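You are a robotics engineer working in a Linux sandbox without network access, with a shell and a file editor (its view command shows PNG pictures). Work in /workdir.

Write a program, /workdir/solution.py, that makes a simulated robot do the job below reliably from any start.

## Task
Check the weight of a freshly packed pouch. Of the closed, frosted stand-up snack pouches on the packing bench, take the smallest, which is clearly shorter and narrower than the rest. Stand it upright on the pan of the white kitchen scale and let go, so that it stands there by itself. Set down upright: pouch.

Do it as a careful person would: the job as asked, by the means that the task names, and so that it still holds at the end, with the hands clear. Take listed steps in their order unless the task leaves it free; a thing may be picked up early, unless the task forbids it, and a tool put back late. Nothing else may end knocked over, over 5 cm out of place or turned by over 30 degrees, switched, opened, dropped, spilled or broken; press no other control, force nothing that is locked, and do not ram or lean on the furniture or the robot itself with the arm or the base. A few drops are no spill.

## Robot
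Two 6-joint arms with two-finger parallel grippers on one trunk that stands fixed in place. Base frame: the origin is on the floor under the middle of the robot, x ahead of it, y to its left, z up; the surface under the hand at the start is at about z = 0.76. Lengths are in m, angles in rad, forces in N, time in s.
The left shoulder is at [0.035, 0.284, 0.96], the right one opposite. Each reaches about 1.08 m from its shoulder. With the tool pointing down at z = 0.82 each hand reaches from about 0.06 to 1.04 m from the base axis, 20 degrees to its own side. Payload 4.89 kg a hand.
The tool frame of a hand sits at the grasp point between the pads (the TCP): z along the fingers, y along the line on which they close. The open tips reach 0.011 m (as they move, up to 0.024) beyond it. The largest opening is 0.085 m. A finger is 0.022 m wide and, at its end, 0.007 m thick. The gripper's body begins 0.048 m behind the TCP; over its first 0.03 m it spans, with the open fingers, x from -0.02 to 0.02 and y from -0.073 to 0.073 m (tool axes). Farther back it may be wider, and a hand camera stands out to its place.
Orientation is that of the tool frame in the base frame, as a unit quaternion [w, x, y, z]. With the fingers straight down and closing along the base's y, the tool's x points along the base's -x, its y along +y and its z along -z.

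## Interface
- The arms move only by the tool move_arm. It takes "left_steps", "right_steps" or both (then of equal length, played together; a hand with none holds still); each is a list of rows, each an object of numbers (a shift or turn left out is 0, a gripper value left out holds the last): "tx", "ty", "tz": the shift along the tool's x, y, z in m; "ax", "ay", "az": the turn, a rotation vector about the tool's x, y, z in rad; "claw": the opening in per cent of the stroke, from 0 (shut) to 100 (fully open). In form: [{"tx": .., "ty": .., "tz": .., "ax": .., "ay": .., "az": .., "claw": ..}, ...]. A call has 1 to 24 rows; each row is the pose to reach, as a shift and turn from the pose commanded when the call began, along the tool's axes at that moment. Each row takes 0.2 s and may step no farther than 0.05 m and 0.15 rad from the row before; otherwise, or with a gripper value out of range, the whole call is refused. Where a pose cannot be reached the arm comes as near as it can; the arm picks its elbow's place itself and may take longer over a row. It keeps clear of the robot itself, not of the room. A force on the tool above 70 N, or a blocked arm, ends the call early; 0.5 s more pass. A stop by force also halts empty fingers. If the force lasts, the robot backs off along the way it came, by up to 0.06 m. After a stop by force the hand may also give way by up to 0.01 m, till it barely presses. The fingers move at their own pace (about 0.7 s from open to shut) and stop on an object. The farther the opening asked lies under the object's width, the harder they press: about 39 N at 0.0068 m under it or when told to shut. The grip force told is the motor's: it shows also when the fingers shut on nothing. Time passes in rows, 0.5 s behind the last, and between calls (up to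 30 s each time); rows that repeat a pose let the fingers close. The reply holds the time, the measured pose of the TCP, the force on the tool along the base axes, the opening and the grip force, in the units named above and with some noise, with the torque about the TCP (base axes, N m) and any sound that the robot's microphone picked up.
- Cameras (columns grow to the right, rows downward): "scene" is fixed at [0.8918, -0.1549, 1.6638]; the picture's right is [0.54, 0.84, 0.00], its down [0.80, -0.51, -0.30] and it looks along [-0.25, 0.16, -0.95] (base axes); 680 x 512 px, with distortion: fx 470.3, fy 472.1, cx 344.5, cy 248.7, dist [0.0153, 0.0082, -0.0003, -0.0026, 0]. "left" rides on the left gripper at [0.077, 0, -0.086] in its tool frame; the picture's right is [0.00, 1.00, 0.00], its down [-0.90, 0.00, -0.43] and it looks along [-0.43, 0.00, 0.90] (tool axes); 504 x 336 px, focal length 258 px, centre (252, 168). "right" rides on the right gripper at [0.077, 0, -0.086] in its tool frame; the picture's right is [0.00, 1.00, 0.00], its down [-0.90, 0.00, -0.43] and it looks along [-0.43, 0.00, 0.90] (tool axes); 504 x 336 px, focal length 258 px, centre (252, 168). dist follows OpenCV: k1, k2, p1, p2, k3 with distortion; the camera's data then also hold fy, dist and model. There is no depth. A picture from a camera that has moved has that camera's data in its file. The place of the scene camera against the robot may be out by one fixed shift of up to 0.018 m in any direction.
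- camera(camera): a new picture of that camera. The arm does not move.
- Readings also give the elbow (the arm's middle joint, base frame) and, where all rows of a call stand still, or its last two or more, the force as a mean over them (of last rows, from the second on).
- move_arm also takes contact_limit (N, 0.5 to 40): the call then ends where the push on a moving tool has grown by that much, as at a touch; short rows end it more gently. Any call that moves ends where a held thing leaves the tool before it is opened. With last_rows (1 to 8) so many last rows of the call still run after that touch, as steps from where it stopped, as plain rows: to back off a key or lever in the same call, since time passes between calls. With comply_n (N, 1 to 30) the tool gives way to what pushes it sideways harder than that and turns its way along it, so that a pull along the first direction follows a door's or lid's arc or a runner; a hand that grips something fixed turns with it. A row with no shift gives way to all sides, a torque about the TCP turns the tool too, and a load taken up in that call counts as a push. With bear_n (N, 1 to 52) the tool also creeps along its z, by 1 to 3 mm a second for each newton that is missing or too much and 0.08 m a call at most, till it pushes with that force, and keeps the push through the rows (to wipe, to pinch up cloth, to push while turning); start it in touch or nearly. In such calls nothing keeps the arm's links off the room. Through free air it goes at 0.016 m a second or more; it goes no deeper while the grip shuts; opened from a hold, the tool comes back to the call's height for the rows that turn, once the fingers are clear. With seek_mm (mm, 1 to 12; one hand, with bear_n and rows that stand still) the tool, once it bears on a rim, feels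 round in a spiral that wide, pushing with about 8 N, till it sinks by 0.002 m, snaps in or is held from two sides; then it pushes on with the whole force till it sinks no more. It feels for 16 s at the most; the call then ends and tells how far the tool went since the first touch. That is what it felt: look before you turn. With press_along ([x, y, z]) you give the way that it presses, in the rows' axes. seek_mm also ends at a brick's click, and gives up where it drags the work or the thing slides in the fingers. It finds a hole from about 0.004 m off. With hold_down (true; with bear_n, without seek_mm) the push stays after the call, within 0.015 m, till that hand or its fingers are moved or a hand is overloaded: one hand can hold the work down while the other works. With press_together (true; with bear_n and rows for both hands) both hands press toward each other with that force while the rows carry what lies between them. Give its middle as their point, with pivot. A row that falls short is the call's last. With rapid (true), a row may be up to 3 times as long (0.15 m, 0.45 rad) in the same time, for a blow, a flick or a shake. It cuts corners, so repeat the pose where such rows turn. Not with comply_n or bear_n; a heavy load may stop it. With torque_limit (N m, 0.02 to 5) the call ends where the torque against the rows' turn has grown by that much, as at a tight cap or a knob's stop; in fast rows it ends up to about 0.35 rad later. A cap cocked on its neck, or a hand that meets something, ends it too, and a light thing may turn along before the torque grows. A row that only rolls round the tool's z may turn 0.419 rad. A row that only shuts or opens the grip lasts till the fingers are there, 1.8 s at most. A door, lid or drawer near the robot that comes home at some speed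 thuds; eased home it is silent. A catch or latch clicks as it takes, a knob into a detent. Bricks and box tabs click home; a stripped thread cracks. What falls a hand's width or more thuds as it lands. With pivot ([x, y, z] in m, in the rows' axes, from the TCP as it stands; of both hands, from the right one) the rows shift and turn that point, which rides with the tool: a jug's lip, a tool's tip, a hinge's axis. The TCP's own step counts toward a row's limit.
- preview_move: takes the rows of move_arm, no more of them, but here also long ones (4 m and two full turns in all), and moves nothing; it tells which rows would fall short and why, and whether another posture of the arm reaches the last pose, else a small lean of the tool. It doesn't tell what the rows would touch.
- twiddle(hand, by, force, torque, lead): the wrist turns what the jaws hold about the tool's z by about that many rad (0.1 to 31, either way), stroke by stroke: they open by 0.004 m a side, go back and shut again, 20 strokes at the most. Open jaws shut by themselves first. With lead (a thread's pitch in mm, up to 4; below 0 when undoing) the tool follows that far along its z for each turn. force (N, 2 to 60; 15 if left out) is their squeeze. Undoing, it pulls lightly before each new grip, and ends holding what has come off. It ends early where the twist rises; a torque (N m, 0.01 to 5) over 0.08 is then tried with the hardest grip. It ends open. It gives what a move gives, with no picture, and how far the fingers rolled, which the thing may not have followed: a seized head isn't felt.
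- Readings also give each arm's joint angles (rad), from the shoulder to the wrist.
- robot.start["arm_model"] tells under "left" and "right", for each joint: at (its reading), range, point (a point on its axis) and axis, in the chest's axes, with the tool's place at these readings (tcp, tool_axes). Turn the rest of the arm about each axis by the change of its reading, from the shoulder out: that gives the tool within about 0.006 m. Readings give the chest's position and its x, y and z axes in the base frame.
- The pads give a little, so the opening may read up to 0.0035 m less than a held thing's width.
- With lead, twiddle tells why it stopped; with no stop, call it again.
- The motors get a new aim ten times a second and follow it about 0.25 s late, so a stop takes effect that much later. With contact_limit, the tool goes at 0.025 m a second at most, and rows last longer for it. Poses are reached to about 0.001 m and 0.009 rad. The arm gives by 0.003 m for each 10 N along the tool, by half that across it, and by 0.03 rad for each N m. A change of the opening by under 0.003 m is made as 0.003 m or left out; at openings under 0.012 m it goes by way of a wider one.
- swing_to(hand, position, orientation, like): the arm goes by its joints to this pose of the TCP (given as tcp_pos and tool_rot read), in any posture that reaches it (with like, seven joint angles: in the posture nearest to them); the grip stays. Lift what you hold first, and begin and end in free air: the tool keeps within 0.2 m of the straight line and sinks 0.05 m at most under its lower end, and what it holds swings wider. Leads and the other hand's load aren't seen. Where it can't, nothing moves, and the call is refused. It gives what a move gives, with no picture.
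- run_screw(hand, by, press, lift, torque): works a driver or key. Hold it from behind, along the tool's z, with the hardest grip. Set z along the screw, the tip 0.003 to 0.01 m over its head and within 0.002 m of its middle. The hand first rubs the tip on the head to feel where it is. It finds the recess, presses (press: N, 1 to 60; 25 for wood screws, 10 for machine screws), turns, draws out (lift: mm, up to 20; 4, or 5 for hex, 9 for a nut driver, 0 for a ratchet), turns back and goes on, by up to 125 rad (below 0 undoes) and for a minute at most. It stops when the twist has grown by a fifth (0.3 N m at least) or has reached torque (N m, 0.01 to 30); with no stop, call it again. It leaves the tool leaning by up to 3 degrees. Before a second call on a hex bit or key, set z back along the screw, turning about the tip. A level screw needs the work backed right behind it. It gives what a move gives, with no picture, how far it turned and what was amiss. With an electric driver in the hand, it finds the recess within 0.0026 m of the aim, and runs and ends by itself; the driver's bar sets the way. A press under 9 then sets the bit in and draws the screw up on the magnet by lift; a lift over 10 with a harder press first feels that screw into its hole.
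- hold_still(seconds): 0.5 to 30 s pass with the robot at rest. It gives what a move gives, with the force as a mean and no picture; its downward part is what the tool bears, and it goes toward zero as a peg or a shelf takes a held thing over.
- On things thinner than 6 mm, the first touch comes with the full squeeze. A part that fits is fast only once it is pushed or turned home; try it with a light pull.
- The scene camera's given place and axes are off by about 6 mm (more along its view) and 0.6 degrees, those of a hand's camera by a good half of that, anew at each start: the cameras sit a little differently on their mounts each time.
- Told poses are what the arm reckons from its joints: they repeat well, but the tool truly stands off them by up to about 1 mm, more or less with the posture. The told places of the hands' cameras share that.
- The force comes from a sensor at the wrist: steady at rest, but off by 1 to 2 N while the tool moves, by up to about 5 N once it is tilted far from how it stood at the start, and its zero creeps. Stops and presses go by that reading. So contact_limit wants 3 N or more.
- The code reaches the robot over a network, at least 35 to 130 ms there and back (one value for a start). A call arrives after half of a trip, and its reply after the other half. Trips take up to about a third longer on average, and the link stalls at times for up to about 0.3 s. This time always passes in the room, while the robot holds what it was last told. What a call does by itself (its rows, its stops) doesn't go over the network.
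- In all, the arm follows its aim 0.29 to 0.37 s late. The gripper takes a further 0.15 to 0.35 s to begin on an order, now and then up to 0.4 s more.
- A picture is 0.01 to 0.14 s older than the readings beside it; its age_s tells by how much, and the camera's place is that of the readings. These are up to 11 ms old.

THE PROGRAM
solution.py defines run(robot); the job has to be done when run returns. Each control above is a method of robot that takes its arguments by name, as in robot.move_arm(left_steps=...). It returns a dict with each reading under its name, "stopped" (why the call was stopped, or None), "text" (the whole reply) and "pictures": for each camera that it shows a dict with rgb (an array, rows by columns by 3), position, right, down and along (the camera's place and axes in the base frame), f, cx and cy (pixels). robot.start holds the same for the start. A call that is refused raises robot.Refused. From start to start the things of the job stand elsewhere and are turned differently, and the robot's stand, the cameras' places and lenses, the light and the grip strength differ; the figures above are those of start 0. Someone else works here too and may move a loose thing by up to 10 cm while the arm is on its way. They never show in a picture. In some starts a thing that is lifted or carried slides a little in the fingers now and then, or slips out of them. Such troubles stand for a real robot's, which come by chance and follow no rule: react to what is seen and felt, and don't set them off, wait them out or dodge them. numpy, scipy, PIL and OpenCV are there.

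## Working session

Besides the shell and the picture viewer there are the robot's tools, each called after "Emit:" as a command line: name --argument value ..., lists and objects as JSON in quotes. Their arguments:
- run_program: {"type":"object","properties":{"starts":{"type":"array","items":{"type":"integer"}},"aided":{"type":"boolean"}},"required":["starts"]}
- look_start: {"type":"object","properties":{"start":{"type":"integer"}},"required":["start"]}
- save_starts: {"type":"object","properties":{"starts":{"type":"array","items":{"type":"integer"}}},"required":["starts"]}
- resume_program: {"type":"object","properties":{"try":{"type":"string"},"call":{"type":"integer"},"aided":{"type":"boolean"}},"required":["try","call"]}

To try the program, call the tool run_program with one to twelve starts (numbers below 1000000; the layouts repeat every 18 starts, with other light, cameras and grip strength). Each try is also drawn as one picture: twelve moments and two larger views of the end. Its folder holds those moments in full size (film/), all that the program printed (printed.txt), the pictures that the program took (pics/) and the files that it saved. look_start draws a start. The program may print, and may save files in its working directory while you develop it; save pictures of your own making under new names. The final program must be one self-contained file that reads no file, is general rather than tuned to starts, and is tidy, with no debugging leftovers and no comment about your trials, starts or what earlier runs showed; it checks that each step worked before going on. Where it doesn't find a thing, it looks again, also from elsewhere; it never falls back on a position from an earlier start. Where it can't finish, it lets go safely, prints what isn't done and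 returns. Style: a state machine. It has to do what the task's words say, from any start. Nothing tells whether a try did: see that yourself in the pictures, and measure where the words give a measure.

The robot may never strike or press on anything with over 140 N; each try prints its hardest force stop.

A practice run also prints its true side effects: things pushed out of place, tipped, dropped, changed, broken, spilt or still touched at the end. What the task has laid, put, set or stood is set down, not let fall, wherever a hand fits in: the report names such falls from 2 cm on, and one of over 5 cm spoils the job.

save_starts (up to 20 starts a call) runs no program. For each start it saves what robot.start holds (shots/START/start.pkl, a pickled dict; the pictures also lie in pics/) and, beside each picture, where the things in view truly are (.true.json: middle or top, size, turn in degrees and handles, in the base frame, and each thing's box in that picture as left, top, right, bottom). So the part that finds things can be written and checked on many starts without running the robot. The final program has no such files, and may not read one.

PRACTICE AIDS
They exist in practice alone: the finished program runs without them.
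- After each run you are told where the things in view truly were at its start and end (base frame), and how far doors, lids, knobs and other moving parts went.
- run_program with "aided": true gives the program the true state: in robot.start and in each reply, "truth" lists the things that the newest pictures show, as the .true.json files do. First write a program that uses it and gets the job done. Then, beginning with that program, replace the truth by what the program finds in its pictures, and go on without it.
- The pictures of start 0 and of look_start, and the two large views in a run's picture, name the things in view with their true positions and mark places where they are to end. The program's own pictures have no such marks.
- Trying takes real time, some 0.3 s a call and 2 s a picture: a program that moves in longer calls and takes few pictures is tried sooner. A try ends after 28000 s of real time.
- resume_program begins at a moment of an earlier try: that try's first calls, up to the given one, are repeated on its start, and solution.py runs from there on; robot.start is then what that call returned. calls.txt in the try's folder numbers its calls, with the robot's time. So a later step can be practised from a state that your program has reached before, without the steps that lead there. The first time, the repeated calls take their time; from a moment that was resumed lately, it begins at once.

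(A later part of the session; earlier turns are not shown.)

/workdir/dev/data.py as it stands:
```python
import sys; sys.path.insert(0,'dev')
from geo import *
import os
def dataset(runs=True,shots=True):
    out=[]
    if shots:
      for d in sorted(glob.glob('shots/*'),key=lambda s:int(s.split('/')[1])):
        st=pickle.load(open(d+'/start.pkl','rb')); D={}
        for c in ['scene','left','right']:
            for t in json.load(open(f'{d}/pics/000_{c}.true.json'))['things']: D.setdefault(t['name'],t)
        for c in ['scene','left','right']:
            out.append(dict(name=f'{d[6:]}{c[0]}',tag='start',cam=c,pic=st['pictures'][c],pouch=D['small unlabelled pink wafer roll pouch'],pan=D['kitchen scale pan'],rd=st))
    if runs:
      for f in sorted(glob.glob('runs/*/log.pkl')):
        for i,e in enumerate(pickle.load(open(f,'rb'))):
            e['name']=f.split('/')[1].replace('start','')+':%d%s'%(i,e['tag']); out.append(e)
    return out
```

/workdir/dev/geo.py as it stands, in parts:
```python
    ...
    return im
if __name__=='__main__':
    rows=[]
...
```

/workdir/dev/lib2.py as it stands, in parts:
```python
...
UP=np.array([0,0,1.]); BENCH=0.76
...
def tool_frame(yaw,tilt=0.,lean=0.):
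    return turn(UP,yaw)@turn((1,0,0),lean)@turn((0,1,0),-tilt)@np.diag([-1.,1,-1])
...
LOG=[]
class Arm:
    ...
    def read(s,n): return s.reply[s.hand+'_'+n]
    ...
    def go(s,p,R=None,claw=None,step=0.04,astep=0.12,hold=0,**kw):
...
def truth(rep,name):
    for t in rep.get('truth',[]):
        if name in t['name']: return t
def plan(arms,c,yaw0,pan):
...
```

View /workdir/pics/a.png

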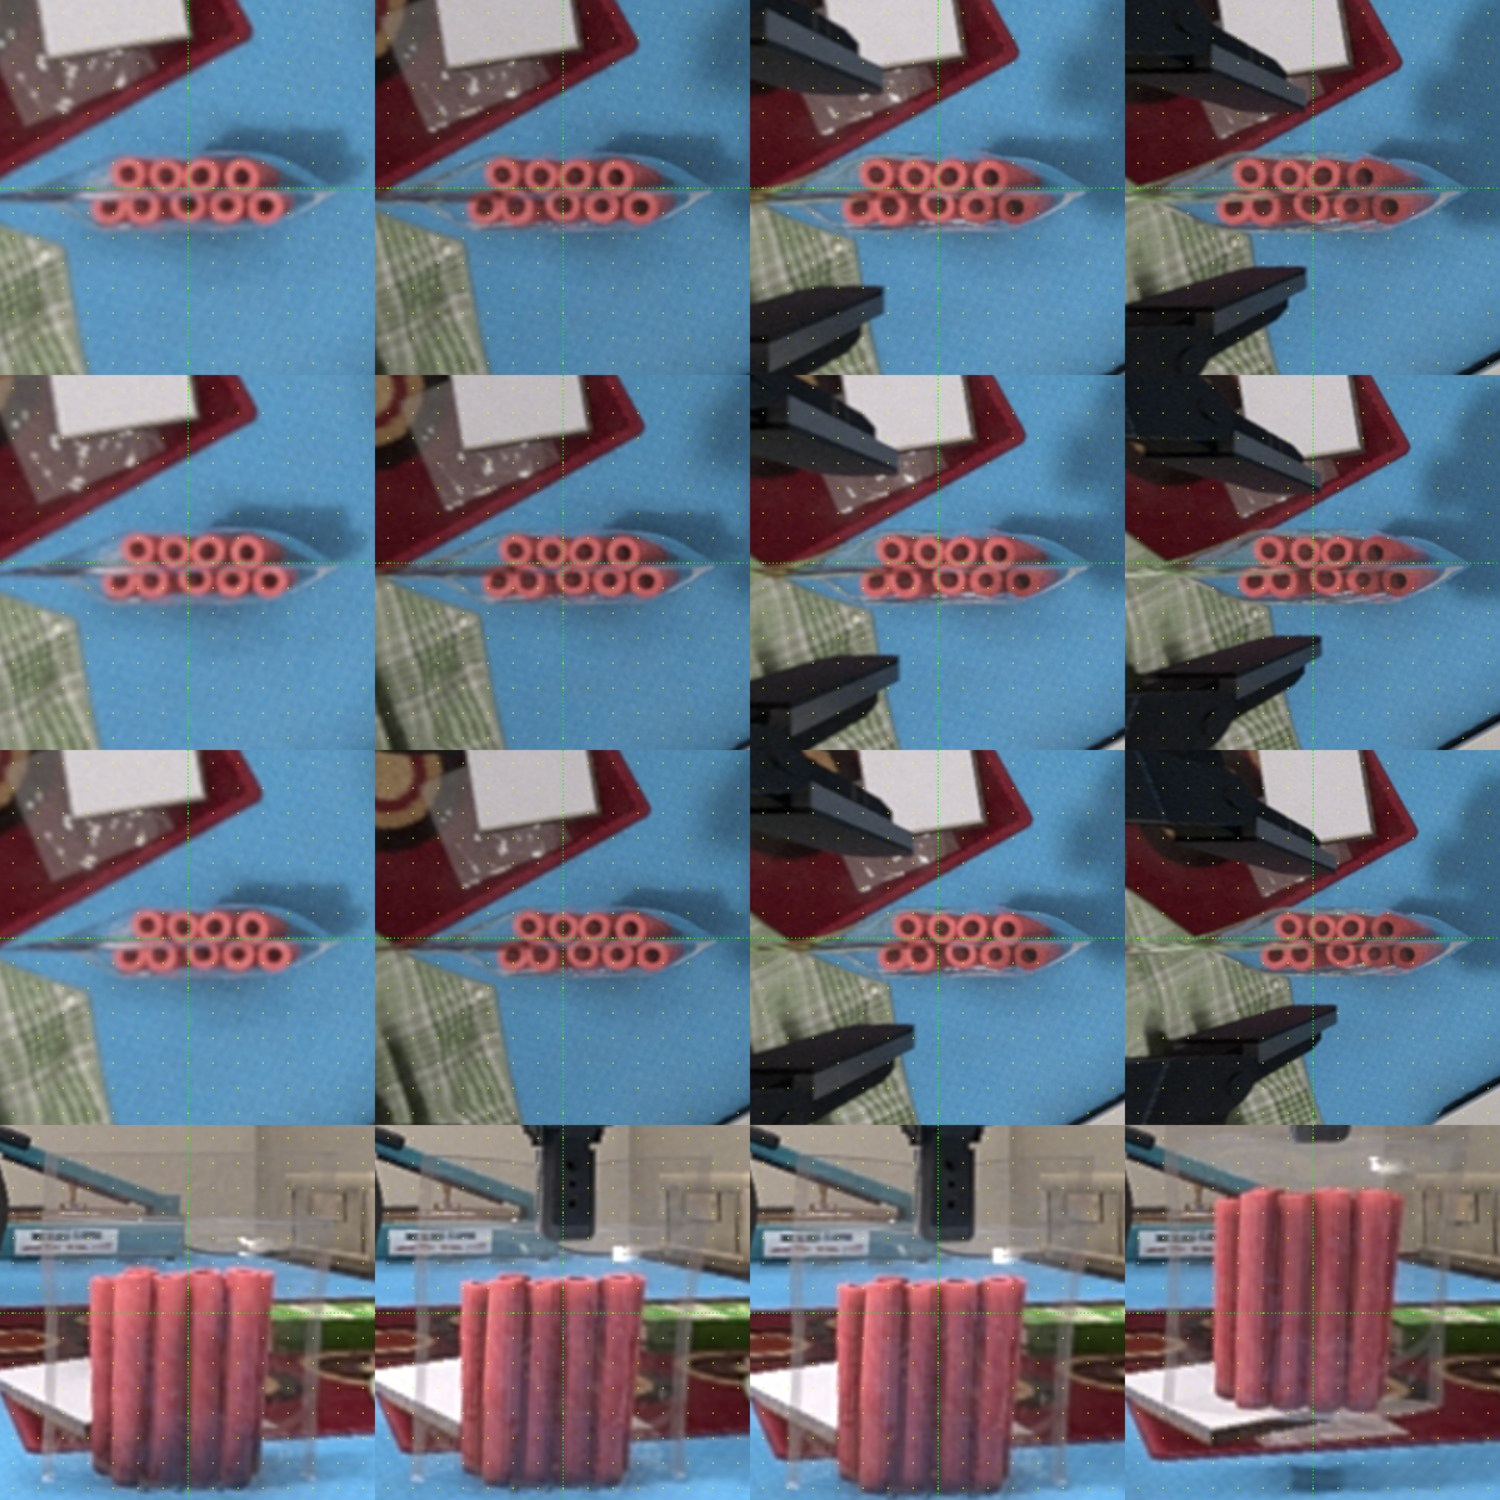

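```bash
cd /workdir; python3 dev/col.py && cp pics/a.png pics/col.png
```

```text
(no output)
```

View /workdir/pics/col.png

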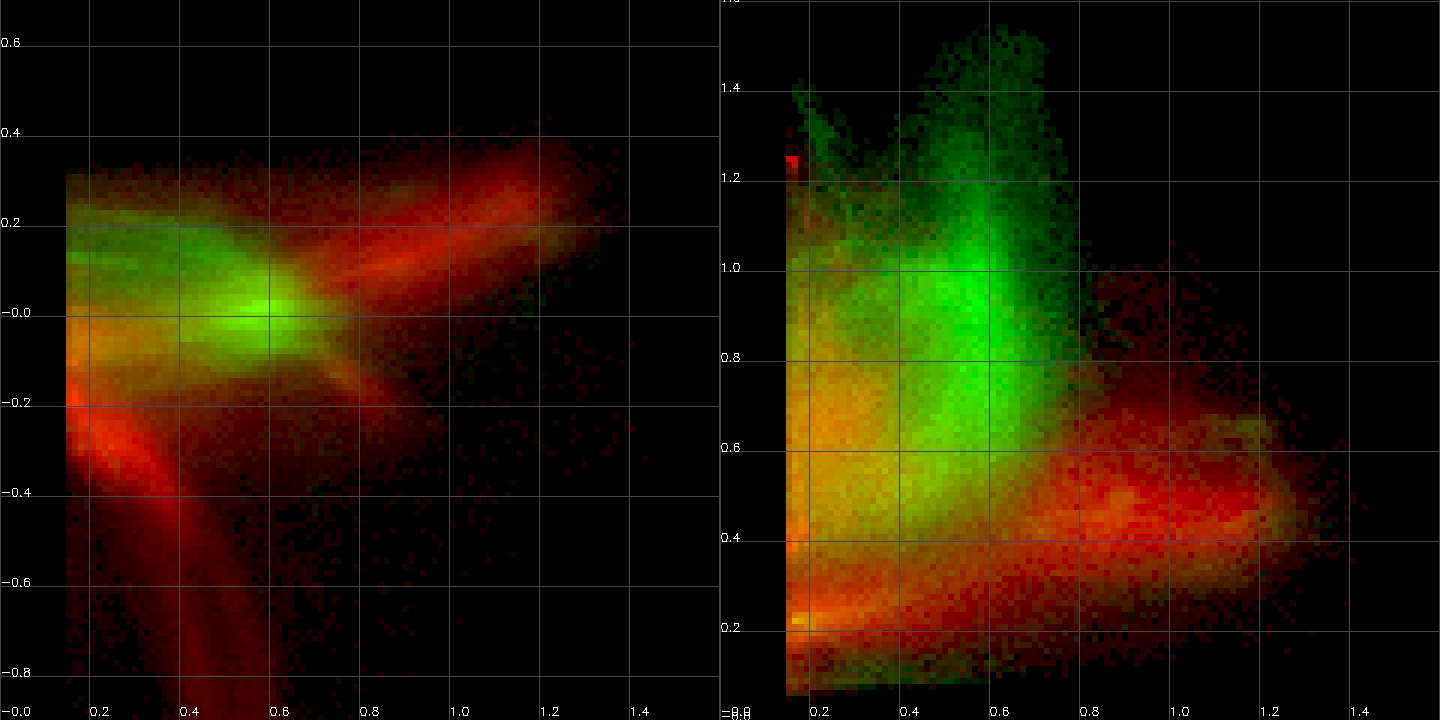

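```bash
cd /workdir; cat > dev/pk.py <<'EOF'
from data import *
def ramp(x,a,b): return np.clip((x-a)/(b-a),0,1)
def pinkness(rgb):
    f=cv2.GaussianBlur(rgb.astype(np.float32),(0,0),0.7)+8
    a=np.log(f[...,0]/f[...,1]); b=np.log(f[...,2]/f[...,1]); l=f[...,0]/np.percentile(f.max(2),80)
    return ramp(a,0.25,0.42)*ramp(a,0.92,0.76)*ramp(b,-0.2,-0.08)*ramp(b,0.36,0.22)*ramp(l-0.25*a,0.32,0.52)
if __name__=='__main__':
    D=dataset(); sel=[e for e in D if e['name'] in('0s','0r','5s','7s','7r','13s','13r','14s','14r','28s','24s','4r') or '005_0:1' in e['name'] or '005_7:1' in e['name'] or '005_7:3' in e['name'] or '005_9:1' in e['name']]
    ims=[]
    for e in sel[:16]:
        p=pinkness(e['pic']['rgb']); im=(e['pic']['rgb'][...,::-1]*0.5).astype(np.uint8); im[...,1]=np.maximum(im[...,1],(p*255).astype(np.uint8))
        im=cv2.resize(im,(504,360),interpolation=cv2.INTER_AREA); cv2.putText(im,e['name'],(5,18),0,0.6,(0,255,255),2); ims.append(im)
    cv2.imwrite('pics/b.png',np.vstack([np.hstack(ims[i:i+4]) for i in range(0,16,4)]))
EOF
python3 dev/pk.py
```

```text
(no output)
```

View /workdir/pics/b.png

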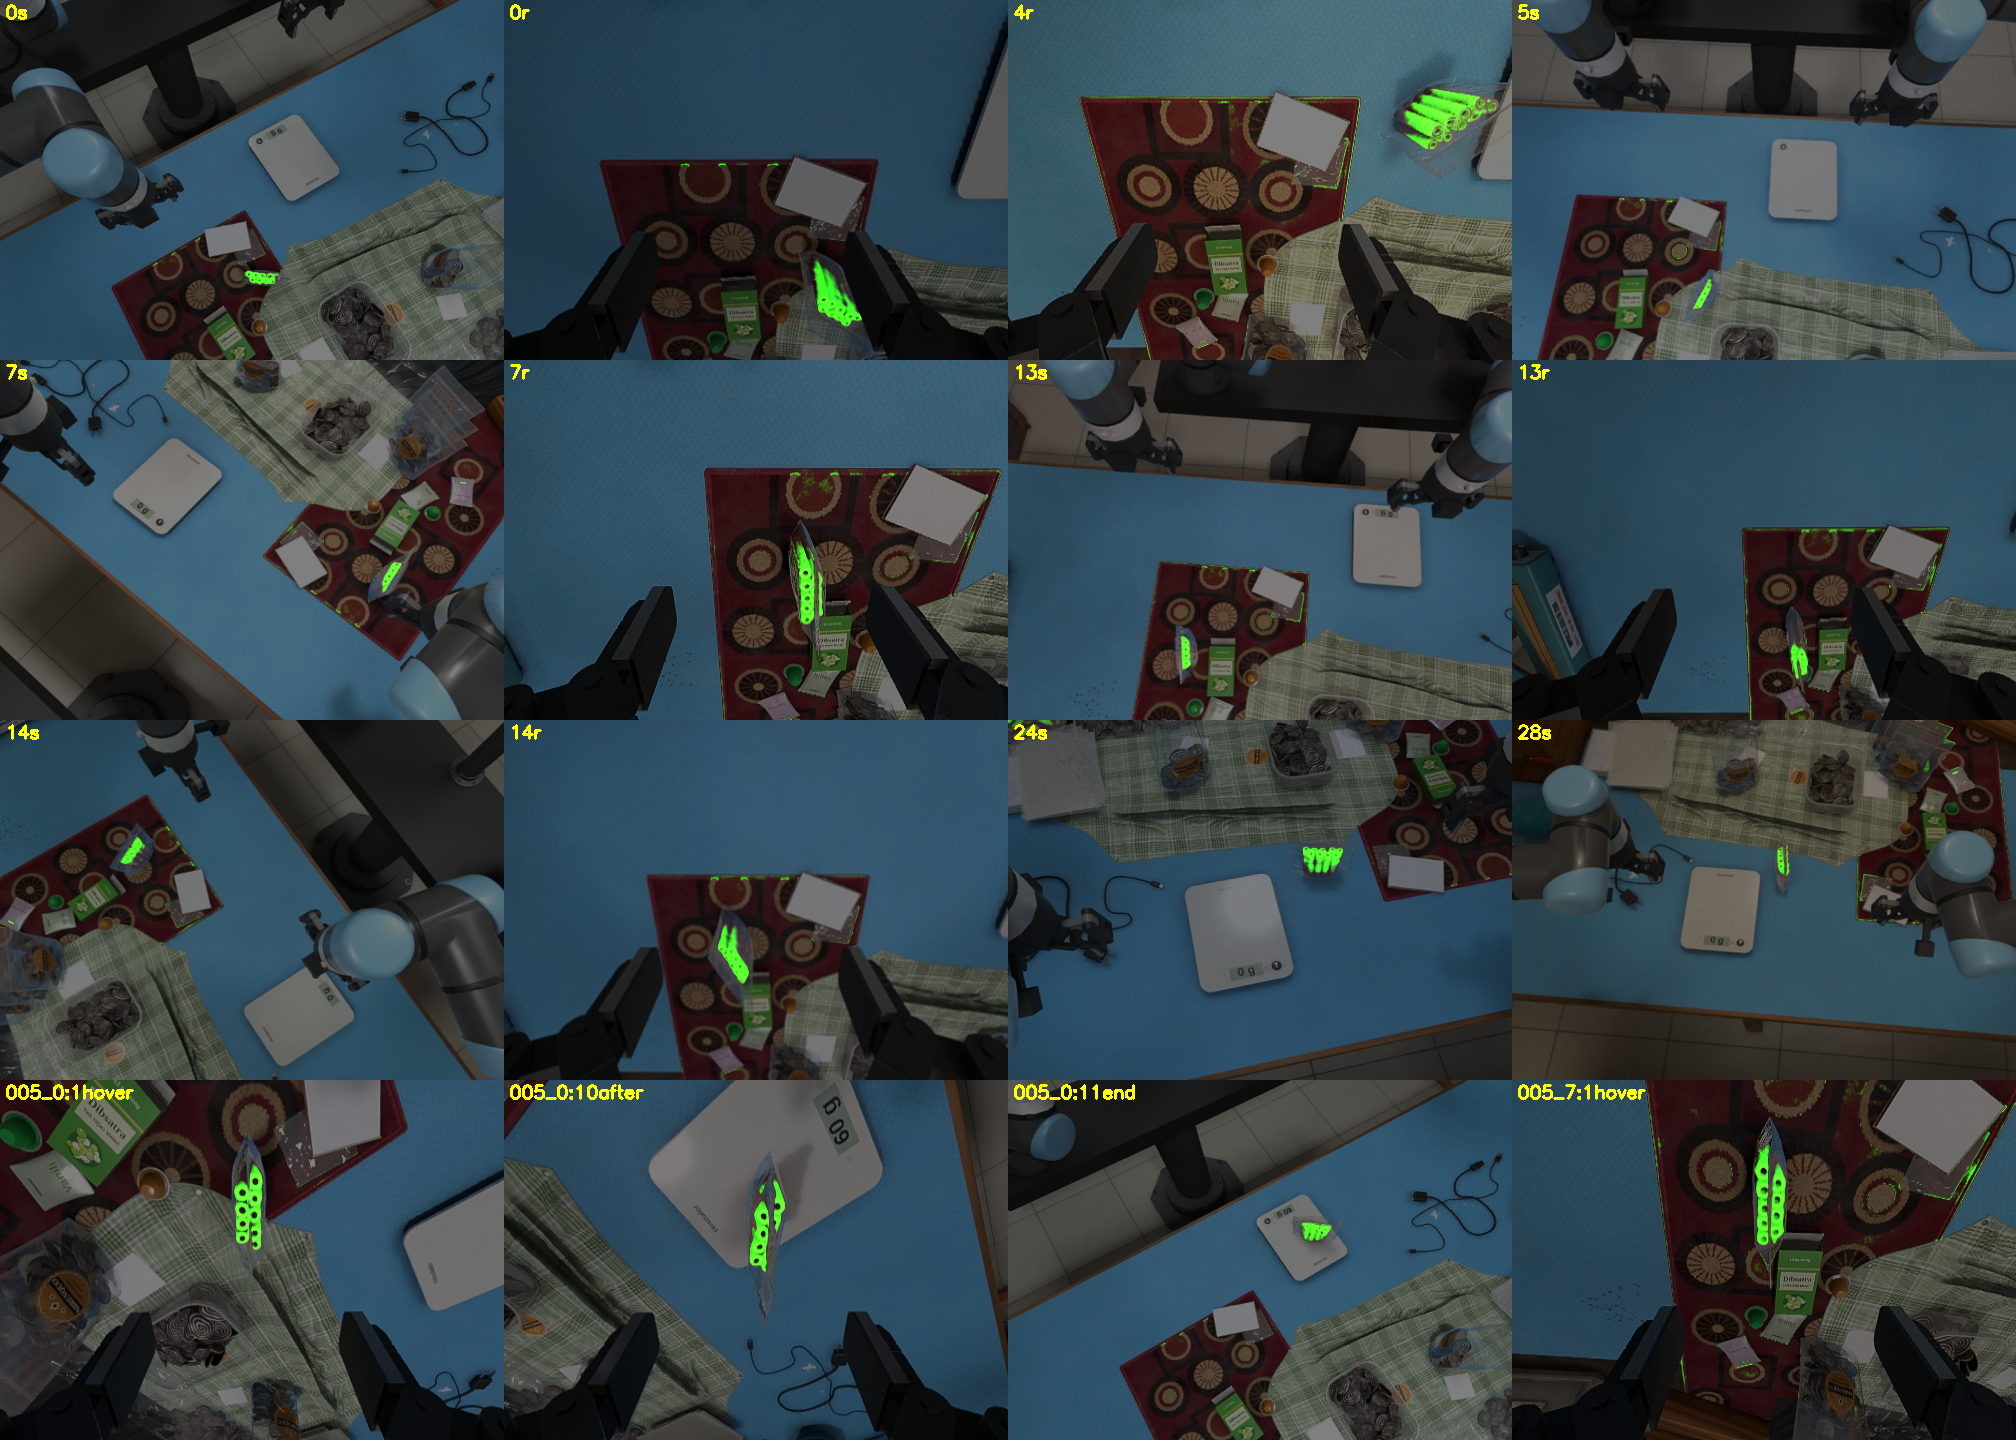

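```bash
cd /workdir; cat > dev/vis.py <<'EOF'
import numpy as np, cv2
from dataclasses import dataclass
from scipy.optimize import minimize
BENCH_Z=0.76
ROLLS=(0.074,0.027,0.083)
SCALE=(0.22,0.17,0.018)
PAN_SHIFT=0.018
AREA=np.array([[0.30,-0.65],[1.20,0.65]])
def wrap(a,p=2*np.pi): return (a+p/2)%p-p/2
def ramp(x,zero,one): return np.clip((x-zero)/(one-zero),0,1)
def axes(yaw): return np.array([[np.cos(yaw),np.sin(yaw)],[-np.sin(yaw),np.cos(yaw)]])
def outline(pose,length,width,cut=0.0):
    a,b=length/2,width/2
    half=np.array([[a,b-cut],[a-cut,b],[cut-a,b],[-a,b-cut]])
    return pose[:2]+np.vstack([half,-half])@axes(pose[2])
def project(pic,points):
    rel=points-np.asarray(pic['position'])
    depth=np.maximum(rel@pic['along'],1e-3)
    x,y=np.clip(rel@pic['right']/depth,-2,2),np.clip(rel@pic['down']/depth,-2,2)
    k1,k2,p1,p2,k3=pic.get('dist',(0,)*5)
    r=x*x+y*y; gain=1+r*(k1+r*(k2+r*k3))
    x,y=x*gain+2*p1*x*y+p2*(r+2*x*x),y*gain+p1*(r+2*y*y)+2*p2*x*y
    return pic['f']*x+pic['cx'],pic.get('fy',pic['f'])*y+pic['cy']
class TopView:
    def __init__(s,pic,image,z,area,cell):
        s.origin,s.cell,s.z,s.eye=area[0],cell,z,np.asarray(pic['position'])
        x,y=np.meshgrid(*(np.arange(lo,hi,cell) for lo,hi in area.T))
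        u,v=project(pic,np.stack([x,y,np.full_like(x,z)],-1))
        s.map=cv2.remap(image.astype(np.float32),u.astype(np.float32),v.astype(np.float32),cv2.INTER_LINEAR)
    def fill(s,points):
        mask=np.zeros(s.map.shape,np.uint8)
        hull=cv2.convexHull(np.round(16*(points-s.origin)/s.cell).astype(np.int32))
        cv2.fillConvexPoly(mask,hull,255,cv2.LINE_AA,4)
        return mask/np.float32(255)
    def seen_at(s,points,z):
        return s.eye[:2]+(points-s.eye[:2])*(s.eye[2]-s.z)/(s.eye[2]-z)
    def peak(s,values):
        return s.origin+s.cell*np.array(cv2.minMaxLoc(values)[3])
def around(xy,r): return np.array([xy-r,xy+r])
def disc(n): return cv2.getStructuringElement(cv2.MORPH_ELLIPSE,(n,n))
def best_pose(score,seeds):
    fits=[minimize(lambda p:-score(p),seed,method='Nelder-Mead',options=dict(initial_simplex=seed+np.vstack([np.zeros(3),np.diag([0.008,0.008,0.2])]),xatol=1e-3,fatol=1e-3)) for seed in seeds]
    best=min(fits,key=lambda f:f.fun)
    return best.x,-best.fun
def pinkness(rgb):
    f=cv2.GaussianBlur(rgb.astype(np.float32),(0,0),0.7)+8
    a=np.log(f[...,0]/f[...,1]); b=np.log(f[...,2]/f[...,1]); l=f[...,0]/np.percentile(f.max(2),80)
    return ramp(a,0.25,0.42)*ramp(a,0.92,0.76)*ramp(b,-0.2,-0.08)*ramp(b,0.36,0.22)*ramp(l-0.25*a,0.32,0.52)
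def find_rolls(pic,floor=BENCH_Z,size=ROLLS):
    pink=pinkness(pic['rgb']); z=floor+size[2]
    wide=TopView(pic,pink,z,AREA,0.002)
    solid=cv2.morphologyEx(wide.map,cv2.MORPH_OPEN,disc(3))
    density=cv2.GaussianBlur(solid,(0,0),8)
    if density.max()<0.08: return None,0
    xy=wide.peak(density)
    view=TopView(pic,pink,z,around(xy,0.09),0.001)
    view.map=cv2.morphologyEx(cv2.morphologyEx(cv2.morphologyEx(view.map,cv2.MORPH_OPEN,disc(3)),cv2.MORPH_CLOSE,disc(9)),cv2.MORPH_OPEN,disc(7))
    def score(pose):
        top=outline(pose,size[0],size[1],0.006)
        lid=view.fill(top); body=view.fill(np.vstack([top,view.seen_at(top,floor)]))
        return ((view.map*lid).sum()-(view.map*(1-body)).sum())/(size[0]*size[1]/view.cell**2)
    return best_pose(score,[np.r_[xy,a] for a in np.arange(4)*np.pi/4])
def whiteness(rgb):
    f=cv2.GaussianBlur(rgb.astype(np.float32),(0,0),0.7)+8
    hi=f.max(2); sat=1-f.min(2)/hi; l=hi/np.percentile(hi,80)
    white=ramp(sat,0.30,0.20)*ramp(l,0.45,0.65)*ramp(f[...,1]/np.maximum(f[...,0],f[...,2]),1.06,1.02)
    other=(1-white)*ramp(l,0.35,0.55)*(1-pinkness(rgb))
    return white-other
def find_scale(pic):
    ev=whiteness(pic['rgb']); z=BENCH_Z+SCALE[2]
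    def template(view,pose):
        return 2*view.fill(outline(pose,SCALE[0],SCALE[1],0.012))-view.fill(outline(pose,SCALE[0]+0.05,SCALE[1]+0.05,0.025))
    wide=TopView(pic,ev,z,AREA,0.005)
    stamp=TopView(pic,ev,z,around(np.zeros(2),0.1751),0.005)
    seeds=[]
    for yaw in np.arange(12)*np.pi/12:
        m=cv2.filter2D(wide.map,-1,template(stamp,np.array([0,0,yaw])),borderType=cv2.BORDER_CONSTANT)
        seeds.append((m.max(),np.r_[wide.peak(m),yaw]))
    seed=max(seeds,key=lambda s:s[0])[1]
    view=TopView(pic,ev,z,around(seed[:2],0.2),0.002)
    def score(pose):
        t=template(view,pose); return (view.map*t).sum()/np.abs(t).sum()
    return best_pose(score,[seed])
EOF
cat > dev/ev.py <<'EOF'
from data import *
from vis import *
import time
D=dataset(); t0=time.time()
for e in D:
    if e['tag'] in('shut','down','lifted') and e['cam']!='scene': continue
    if e['tag']=='start' and e['cam']!='scene' and int(e['name'][:-1])>9: continue
    P=e['pouch']; c=np.array(P['centre']); floor=0.778 if e['tag'] in('open','after','end') else 0.76
    p,s=find_rolls(e['pic'],floor); o='%-18s'%e['name']
    if p is None: o+=' none'+' '*36
    else:
        d=axes(p[2])@(p[:2]-c[:2])*1e3
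        o+=' rolls %5.0f %5.0f yaw %5.0f score %.2f  '%(*d,np.degrees(wrap(p[2]-np.radians(P.get('yaw',np.nan)),np.pi)),s)
    p,s=find_scale(e['pic']); d=(p[:2]-np.array(e['pan']['top'][:2])+[0.018,0])*1e3
    print(o,'| scale %5.0f %5.0f yaw %4.0f score %.2f'%(*d,np.degrees(wrap(p[2],np.pi)),s))
print(time.time()-t0)
EOF
python3 dev/ev.py
```

```text
0s                 rolls    -4    14 yaw    -3 score 0.67   | scale    -8    12 yaw   -1 score 0.93
0l                 rolls    28    80 yaw    46 score 0.10   | scale    -3    -2 yaw    1 score 0.91
0r                 rolls    -1     0 yaw    -3 score 0.90   | scale    -2   -14 yaw   -0 score 0.24
1s                 rolls    -9     5 yaw     0 score 0.77   | scale     3    -8 yaw   -0 score 0.95
1l                 rolls    -1     0 yaw    -1 score 0.93   | scale    -2     1 yaw   -0 score 0.94
1r                 rolls     3     4 yaw     2 score 0.85   | scale    -3   -10 yaw    0 score 0.63
2s                 rolls    -2    18 yaw     7 score 0.52   | scale    -3    17 yaw    0 score 0.92
2l                 rolls   -13     3 yaw    -9 score 0.86   | scale     0     2 yaw   -0 score 0.89
2r                 rolls    -1    -3 yaw     1 score 0.74   | scale    -0    -3 yaw   -0 score 0.94
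3s                 rolls   -17    28 yaw    -1 score 0.61   | scale    11   -30 yaw   -0 score 0.95
3l                 rolls    -7    -3 yaw    -3 score 0.84   | scale    -7    -3 yaw   -0 score 0.62
3r                 rolls    -7    10 yaw    24 score 0.47   | scale     4     2 yaw    0 score 0.93
4s                 rolls     8     8 yaw    -4 score 0.36   | scale    -6     1 yaw    0 score 0.96
4l                 none                                     | scale    -2     7 yaw   -1 score 0.87
4r                 rolls   -13     9 yaw    -4 score 0.74   | scale   322  -306 yaw  -15 score 0.38
5s                 rolls    12    -6 yaw    -2 score 0.40   | scale    10   -15 yaw    0 score 0.99
5l                 none                                     | scale    -8     2 yaw   -1 score 0.88
5r                 rolls    -7    -2 yaw     1 score 0.94   | scale    -3   -10 yaw    1 score 0.59
6s                 rolls    -3    10 yaw     1 score 0.77   | scale   -14    -2 yaw    0 score 0.94
6l                 rolls    29    25 yaw    18 score 0.63   | scale    -2     7 yaw   -1 score 0.73
6r                 rolls     1    -6 yaw    -1 score 0.89   | scale    -6     6 yaw    0 score 0.62
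7s                 rolls   -12    25 yaw     3 score 0.57   | scale    -9    31 yaw   -0 score 0.93
7l                 none                                     | scale    -2    -2 yaw   -1 score 0.97
7r                 rolls    -3     6 yaw     0 score 0.81   | scale   299  -305 yaw  -48 score 0.15
8s                 rolls   -18   -16 yaw    -1 score 0.63   | scale    -6   -22 yaw   -1 score 0.92
8l                 rolls    -6    12 yaw   -36 score 0.85   | scale   579   446 yaw   58 score 0.50
8r                 rolls    -4    -2 yaw     5 score 0.81   | scale   464  -227 yaw  -14 score 0.35
9s                 rolls     1   -12 yaw     1 score 0.76   | scale   -10    -6 yaw    0 score 0.92
9l                 rolls  -102    54 yaw    31 score 0.22   | scale    -3     3 yaw    0 score 0.71
9r                 rolls    -2   -11 yaw     1 score 0.94   | scale    -2     4 yaw    1 score 0.58
10s                rolls    -6    11 yaw    -0 score 0.47   | scale     7    -9 yaw   -1 score 0.97
11s                rolls    12    -8 yaw     0 score 0.56   | scale    -6    15 yaw   -0 score 0.97
12s                rolls    -0    14 yaw    -1 score 0.52   | scale    -4    15 yaw   -0 score 0.88
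13s                rolls     1     7 yaw     0 score 0.62   | scale     6     3 yaw   -0 score 0.95
14s                rolls     3    15 yaw    -1 score 0.75   | scale     5     7 yaw   -1 score 0.84
15s                rolls    18    -1 yaw     1 score 0.50   | scale    14    -3 yaw   -0 score 0.99
16s                rolls     8   -17 yaw    -0 score 0.65   | scale    16     6 yaw    0 score 0.94
17s                rolls    -1    14 yaw    -1 score 0.58   | scale    -1   -10 yaw   -0 score 0.94
18s                rolls     8   -23 yaw     0 score 0.84   | scale    25    -6 yaw   -0 score 0.95
19s                rolls   -14    11 yaw     6 score 0.59   | scale     4   -17 yaw   -0 score 0.99
20s                rolls    10     5 yaw     3 score 0.33   | scale    -3    -8 yaw   -0 score 0.98
21s                rolls   -12    -3 yaw    -0 score 0.67   | scale   -17     2 yaw   -0 score 0.93
22s                rolls    12    14 yaw     3 score 0.68   | scale   -19    -6 yaw    1 score 0.97
23s                rolls    10    -7 yaw    -2 score 0.55   | scale   -12    11 yaw    1 score 0.96
24s                rolls   -15    -1 yaw     1 score 0.90   | scale    -1   -13 yaw   -0 score 0.97
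25s                rolls     8   -15 yaw     0 score 0.91   | scale    -3     8 yaw   -1 score 0.98
26s                rolls    28     1 yaw     0 score 0.74   | scale   -28   -16 yaw    0 score 0.89
27s                rolls    18    -2 yaw     1 score 0.72   | scale    -8    20 yaw   -0 score 0.93
28s                rolls     9    -1 yaw    -0 score 0.70   | scale    16     2 yaw   -0 score 0.98
29s                rolls    -3    -7 yaw    -4 score 0.65   | scale     1     1 yaw    0 score 0.98
30s                rolls    -4    -2 yaw     0 score 0.63   | scale    -7    -0 yaw   -1 score 0.88
31s                rolls    -8    11 yaw     1 score 0.53   | scale   -14     8 yaw    0 score 0.95
32s                rolls    -2    -4 yaw    -8 score 0.44   | scale     2   -11 yaw   -1 score 0.89
33s                rolls    -9    -8 yaw     2 score 0.86   | scale    -7    -7 yaw   -0 score 0.96
34s                rolls     4     5 yaw     1 score 0.92   | scale    -5     8 yaw   -0 score 0.91
35s                rolls    -4    -8 yaw     1 score 0.50   | scale     3     7 yaw    0 score 0.94
36s                rolls   -12   -17 yaw    -1 score 0.57   | scale     5   -23 yaw    0 score 0.98
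37s                rolls    -6    15 yaw     0 score 0.57   | scale    -2    13 yaw    1 score 0.97
005_0:0start       rolls    -4    14 yaw    -3 score 0.67   | scale    -8    12 yaw   -1 score 0.93
005_0:1hover       rolls    -0    -2 yaw    -0 score 0.79   | scale     1    -5 yaw    0 score 0.48
005_0:2near        rolls     2    -2 yaw    -1 score 0.81   | scale     1    -3 yaw    0 score 0.28
005_0:3around      rolls     4    -2 yaw    -1 score 0.71   | scale    26     4 yaw  -89 score 0.17
005_0:6lifted      none                                     | scale    -8    12 yaw   -1 score 0.93
005_0:7over        rolls     5     3 yaw   nan score 0.61   | scale     2    -2 yaw    1 score 0.67
005_0:9open        rolls    -4    -3 yaw   nan score 0.45   | scale     2    -2 yaw    0 score 0.69
005_0:10after      rolls    -5    -4 yaw   nan score 0.58   | scale     2    -3 yaw    1 score 0.75
005_0:11end        rolls    -5    -7 yaw   nan score 0.89   | scale    -8    12 yaw   -1 score 0.85
005_4:0start       rolls     8     8 yaw    -4 score 0.35   | scale    -6     1 yaw    0 score 0.96
005_4:1hover       rolls    -1     5 yaw     1 score 0.66   | scale     2     2 yaw    0 score 0.33
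005_4:2near        rolls    -2     4 yaw     1 score 0.74   | scale     2     2 yaw    0 score 0.26
005_4:3around      rolls     2    -4 yaw    -1 score 0.80   | scale     1    -0 yaw    1 score 0.20
005_4:6lifted      none                                     | scale    -4    83 yaw   57 score 0.64
005_4:7over        rolls     3    -4 yaw   nan score 0.70   | scale     2     2 yaw    1 score 0.75
005_4:9open        rolls     5    -4 yaw   nan score 0.68   | scale     2     2 yaw   -1 score 0.75
005_4:10after      rolls     4    -3 yaw   nan score 0.57   | scale     3     2 yaw   -1 score 0.85
005_4:11end        rolls    -6   -11 yaw   nan score 0.72   | scale    -6     1 yaw    0 score 0.92
005_7:0start       rolls   -12    25 yaw     4 score 0.58   | scale    -9    31 yaw    0 score 0.93
005_7:1hover       rolls    -6     6 yaw    -0 score 0.83   | scale   314  -332 yaw  -11 score 0.23
005_7:2near        rolls    -5     6 yaw    -0 score 0.85   | scale   298  -325 yaw  -38 score 0.19
005_7:3around      rolls    -2     6 yaw    -1 score 0.85   | scale   300  -342 yaw    9 score 0.16
005_7:6lifted      rolls     1   -23 yaw   nan score 0.40   | scale    -9    31 yaw   -0 score 0.93
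005_7:7over        rolls    -9    -2 yaw   nan score 0.83   | scale    -8     0 yaw   -0 score 0.66
005_7:9open        rolls    -0     6 yaw   nan score 0.63   | scale    -9     1 yaw   -0 score 0.68
005_7:10after      rolls    -5     4 yaw   nan score 0.71   | scale    -8    -0 yaw    0 score 0.75
005_7:11end        rolls    14    24 yaw   nan score 0.63   | scale    -9    31 yaw   -0 score 0.87
005_9:0start       rolls    -1    12 yaw     1 score 0.76   | scale   -10    -6 yaw    0 score 0.92
005_9:1hover       rolls     2    -1 yaw     0 score 0.75   | scale   263  -179 yaw  -64 score 0.38
005_9:2near        rolls     1    -2 yaw     0 score 0.60   | scale   295  -203 yaw   -5 score 0.33
005_9:3around      rolls     3    -2 yaw     0 score 0.37   | scale   308  -201 yaw   -7 score 0.34
005_9:6lifted      rolls    18   -23 yaw   nan score 0.38   | scale  -413  -640 yaw  -83 score 0.40
005_9:7over        rolls    61  -118 yaw   nan score 0.22   | scale    47    -7 yaw   -9 score 0.35
005_9:9open        rolls    28    -3 yaw   nan score 0.37   | scale    42    -3 yaw   -7 score 0.36
005_9:10after      rolls     8    -1 yaw   nan score 0.60   | scale    -1     5 yaw    0 score 0.43
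005_9:11end        rolls     0    12 yaw   nan score 0.64   | scale   -10    -6 yaw    0 score 0.89
12.593037366867065
```

```bash
cd /workdir; cat > dev/e4.py <<'EOF'
CASES=[(0,0.0,0),(20,0.0,0),(20,0.005,0),(20,-0.005,0),(35,0.0,0),(20,0.012,0),(0,0.005,0),(0,0.012,0)]
def run(robot):
    import builtins
    arms=[Arm(robot,h) for h in('right','left')]
    P=truth(robot.start,'wafer roll pouch'); c0=np.array(P['centre']); yaw=np.radians(P['yaw']); pan=np.array(truth(robot.start,'scale pan')['top'])
    a,yaw,_,_,_=plan(arms,c0,yaw,pan); yaw0=yaw
    b=[x for x in arms if x is not a][0]; sd=1 if b.hand=='left' else -1
    b.go([0.36,sd*0.58,1.1],tool_frame(sd*0.3))
    c=c0; out=[]
    def rel():
        t=truth(a.reply,'wafer roll pouch')
        if t is None: return '?'
        cc=np.array(t['centre']); d=axes(yaw)@(cc-a.p)[:2]*1e3
        return '(%.0f %.0f %.0f|%.0f)'%(*d,(a.p-cc)[2]*1e3,a.read('gripper_force'))
    k=int(robot.start['left_tcp_pos'][0]*1e4)%len(CASES)
    for tilt,depth,claw in CASES[k:]+CASES[:k]:
        R=tool_frame(yaw,np.radians(tilt))
        a.go(np.array([c[0],c[1],0.99]),tool_frame(yaw,0.15),claw=80)
        r=robot.camera(camera=a.hand); t=truth(r,'wafer roll pouch')
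        if t is None: r=robot.camera(camera='scene'); t=truth(r,'wafer roll pouch')
        c=np.array(t['centre']); floor=c[2]-0.067
        LOG.append(dict(tag='hover' if floor<0.77 else 'after',cam=a.hand,pic=r['pictures'].get(a.hand) or r['pictures']['scene'],pouch=t,pan={'top':pan},rd={}))
        if c[2]<0.815: out.append('TIPPED'); break
        p,s=find_rolls(LOG[-1]['pic'],floor)
        if p is not None and s>0.4: yaw=yaw+wrap(p[2]-yaw,np.pi)
        R=tool_frame(yaw,np.radians(tilt)); g=np.array([c[0],c[1],floor+0.135-depth])
        a.go(g+0.05*UP,R); a.go(g,step=0.015,claw=60); a.go(g,claw=claw,hold=2); L='tilt %d depth %.0f: shut'%(tilt,depth*1e3)+rel()
        ok=a.go([g[0],g[1],0.895-depth+0.042],step=0.008,hold=2); L+=' up'+rel()
        onpan=floor>0.77; goal=c0 if onpan else pan; z=(0.76 if onpan else 0.778)+0.135-depth
        if ok:
            yaw=yaw0; ok=a.go([goal[0],goal[1],a.p[2]],tool_frame(yaw,np.radians(tilt)),step=0.015); L+=' over'+rel()
        if ok:
            for i in range(2): a.reply=robot.hold_still(seconds=0.5); L+=rel()
            ok=a.go([goal[0],goal[1],z],step=0.004,hold=2); L+=' down'+rel()
        if not ok: L+=' LOST'+rel()
        a.go(a.p,claw=70,hold=2); L+=' open'+rel()
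        t=truth(a.reply,'wafer roll pouch'); c=np.array(t['centre'])
        a.go(a.p+0.06*UP); out.append(L)
    pickle.dump(LOG,open('log.pkl','wb'))
    print(' '*1500); print('\n'.join('RES '+o for o in out))
EOF
cat dev/vis.py dev/lib2.py dev/e4.py > solution.py
```

```text
(no output)
```

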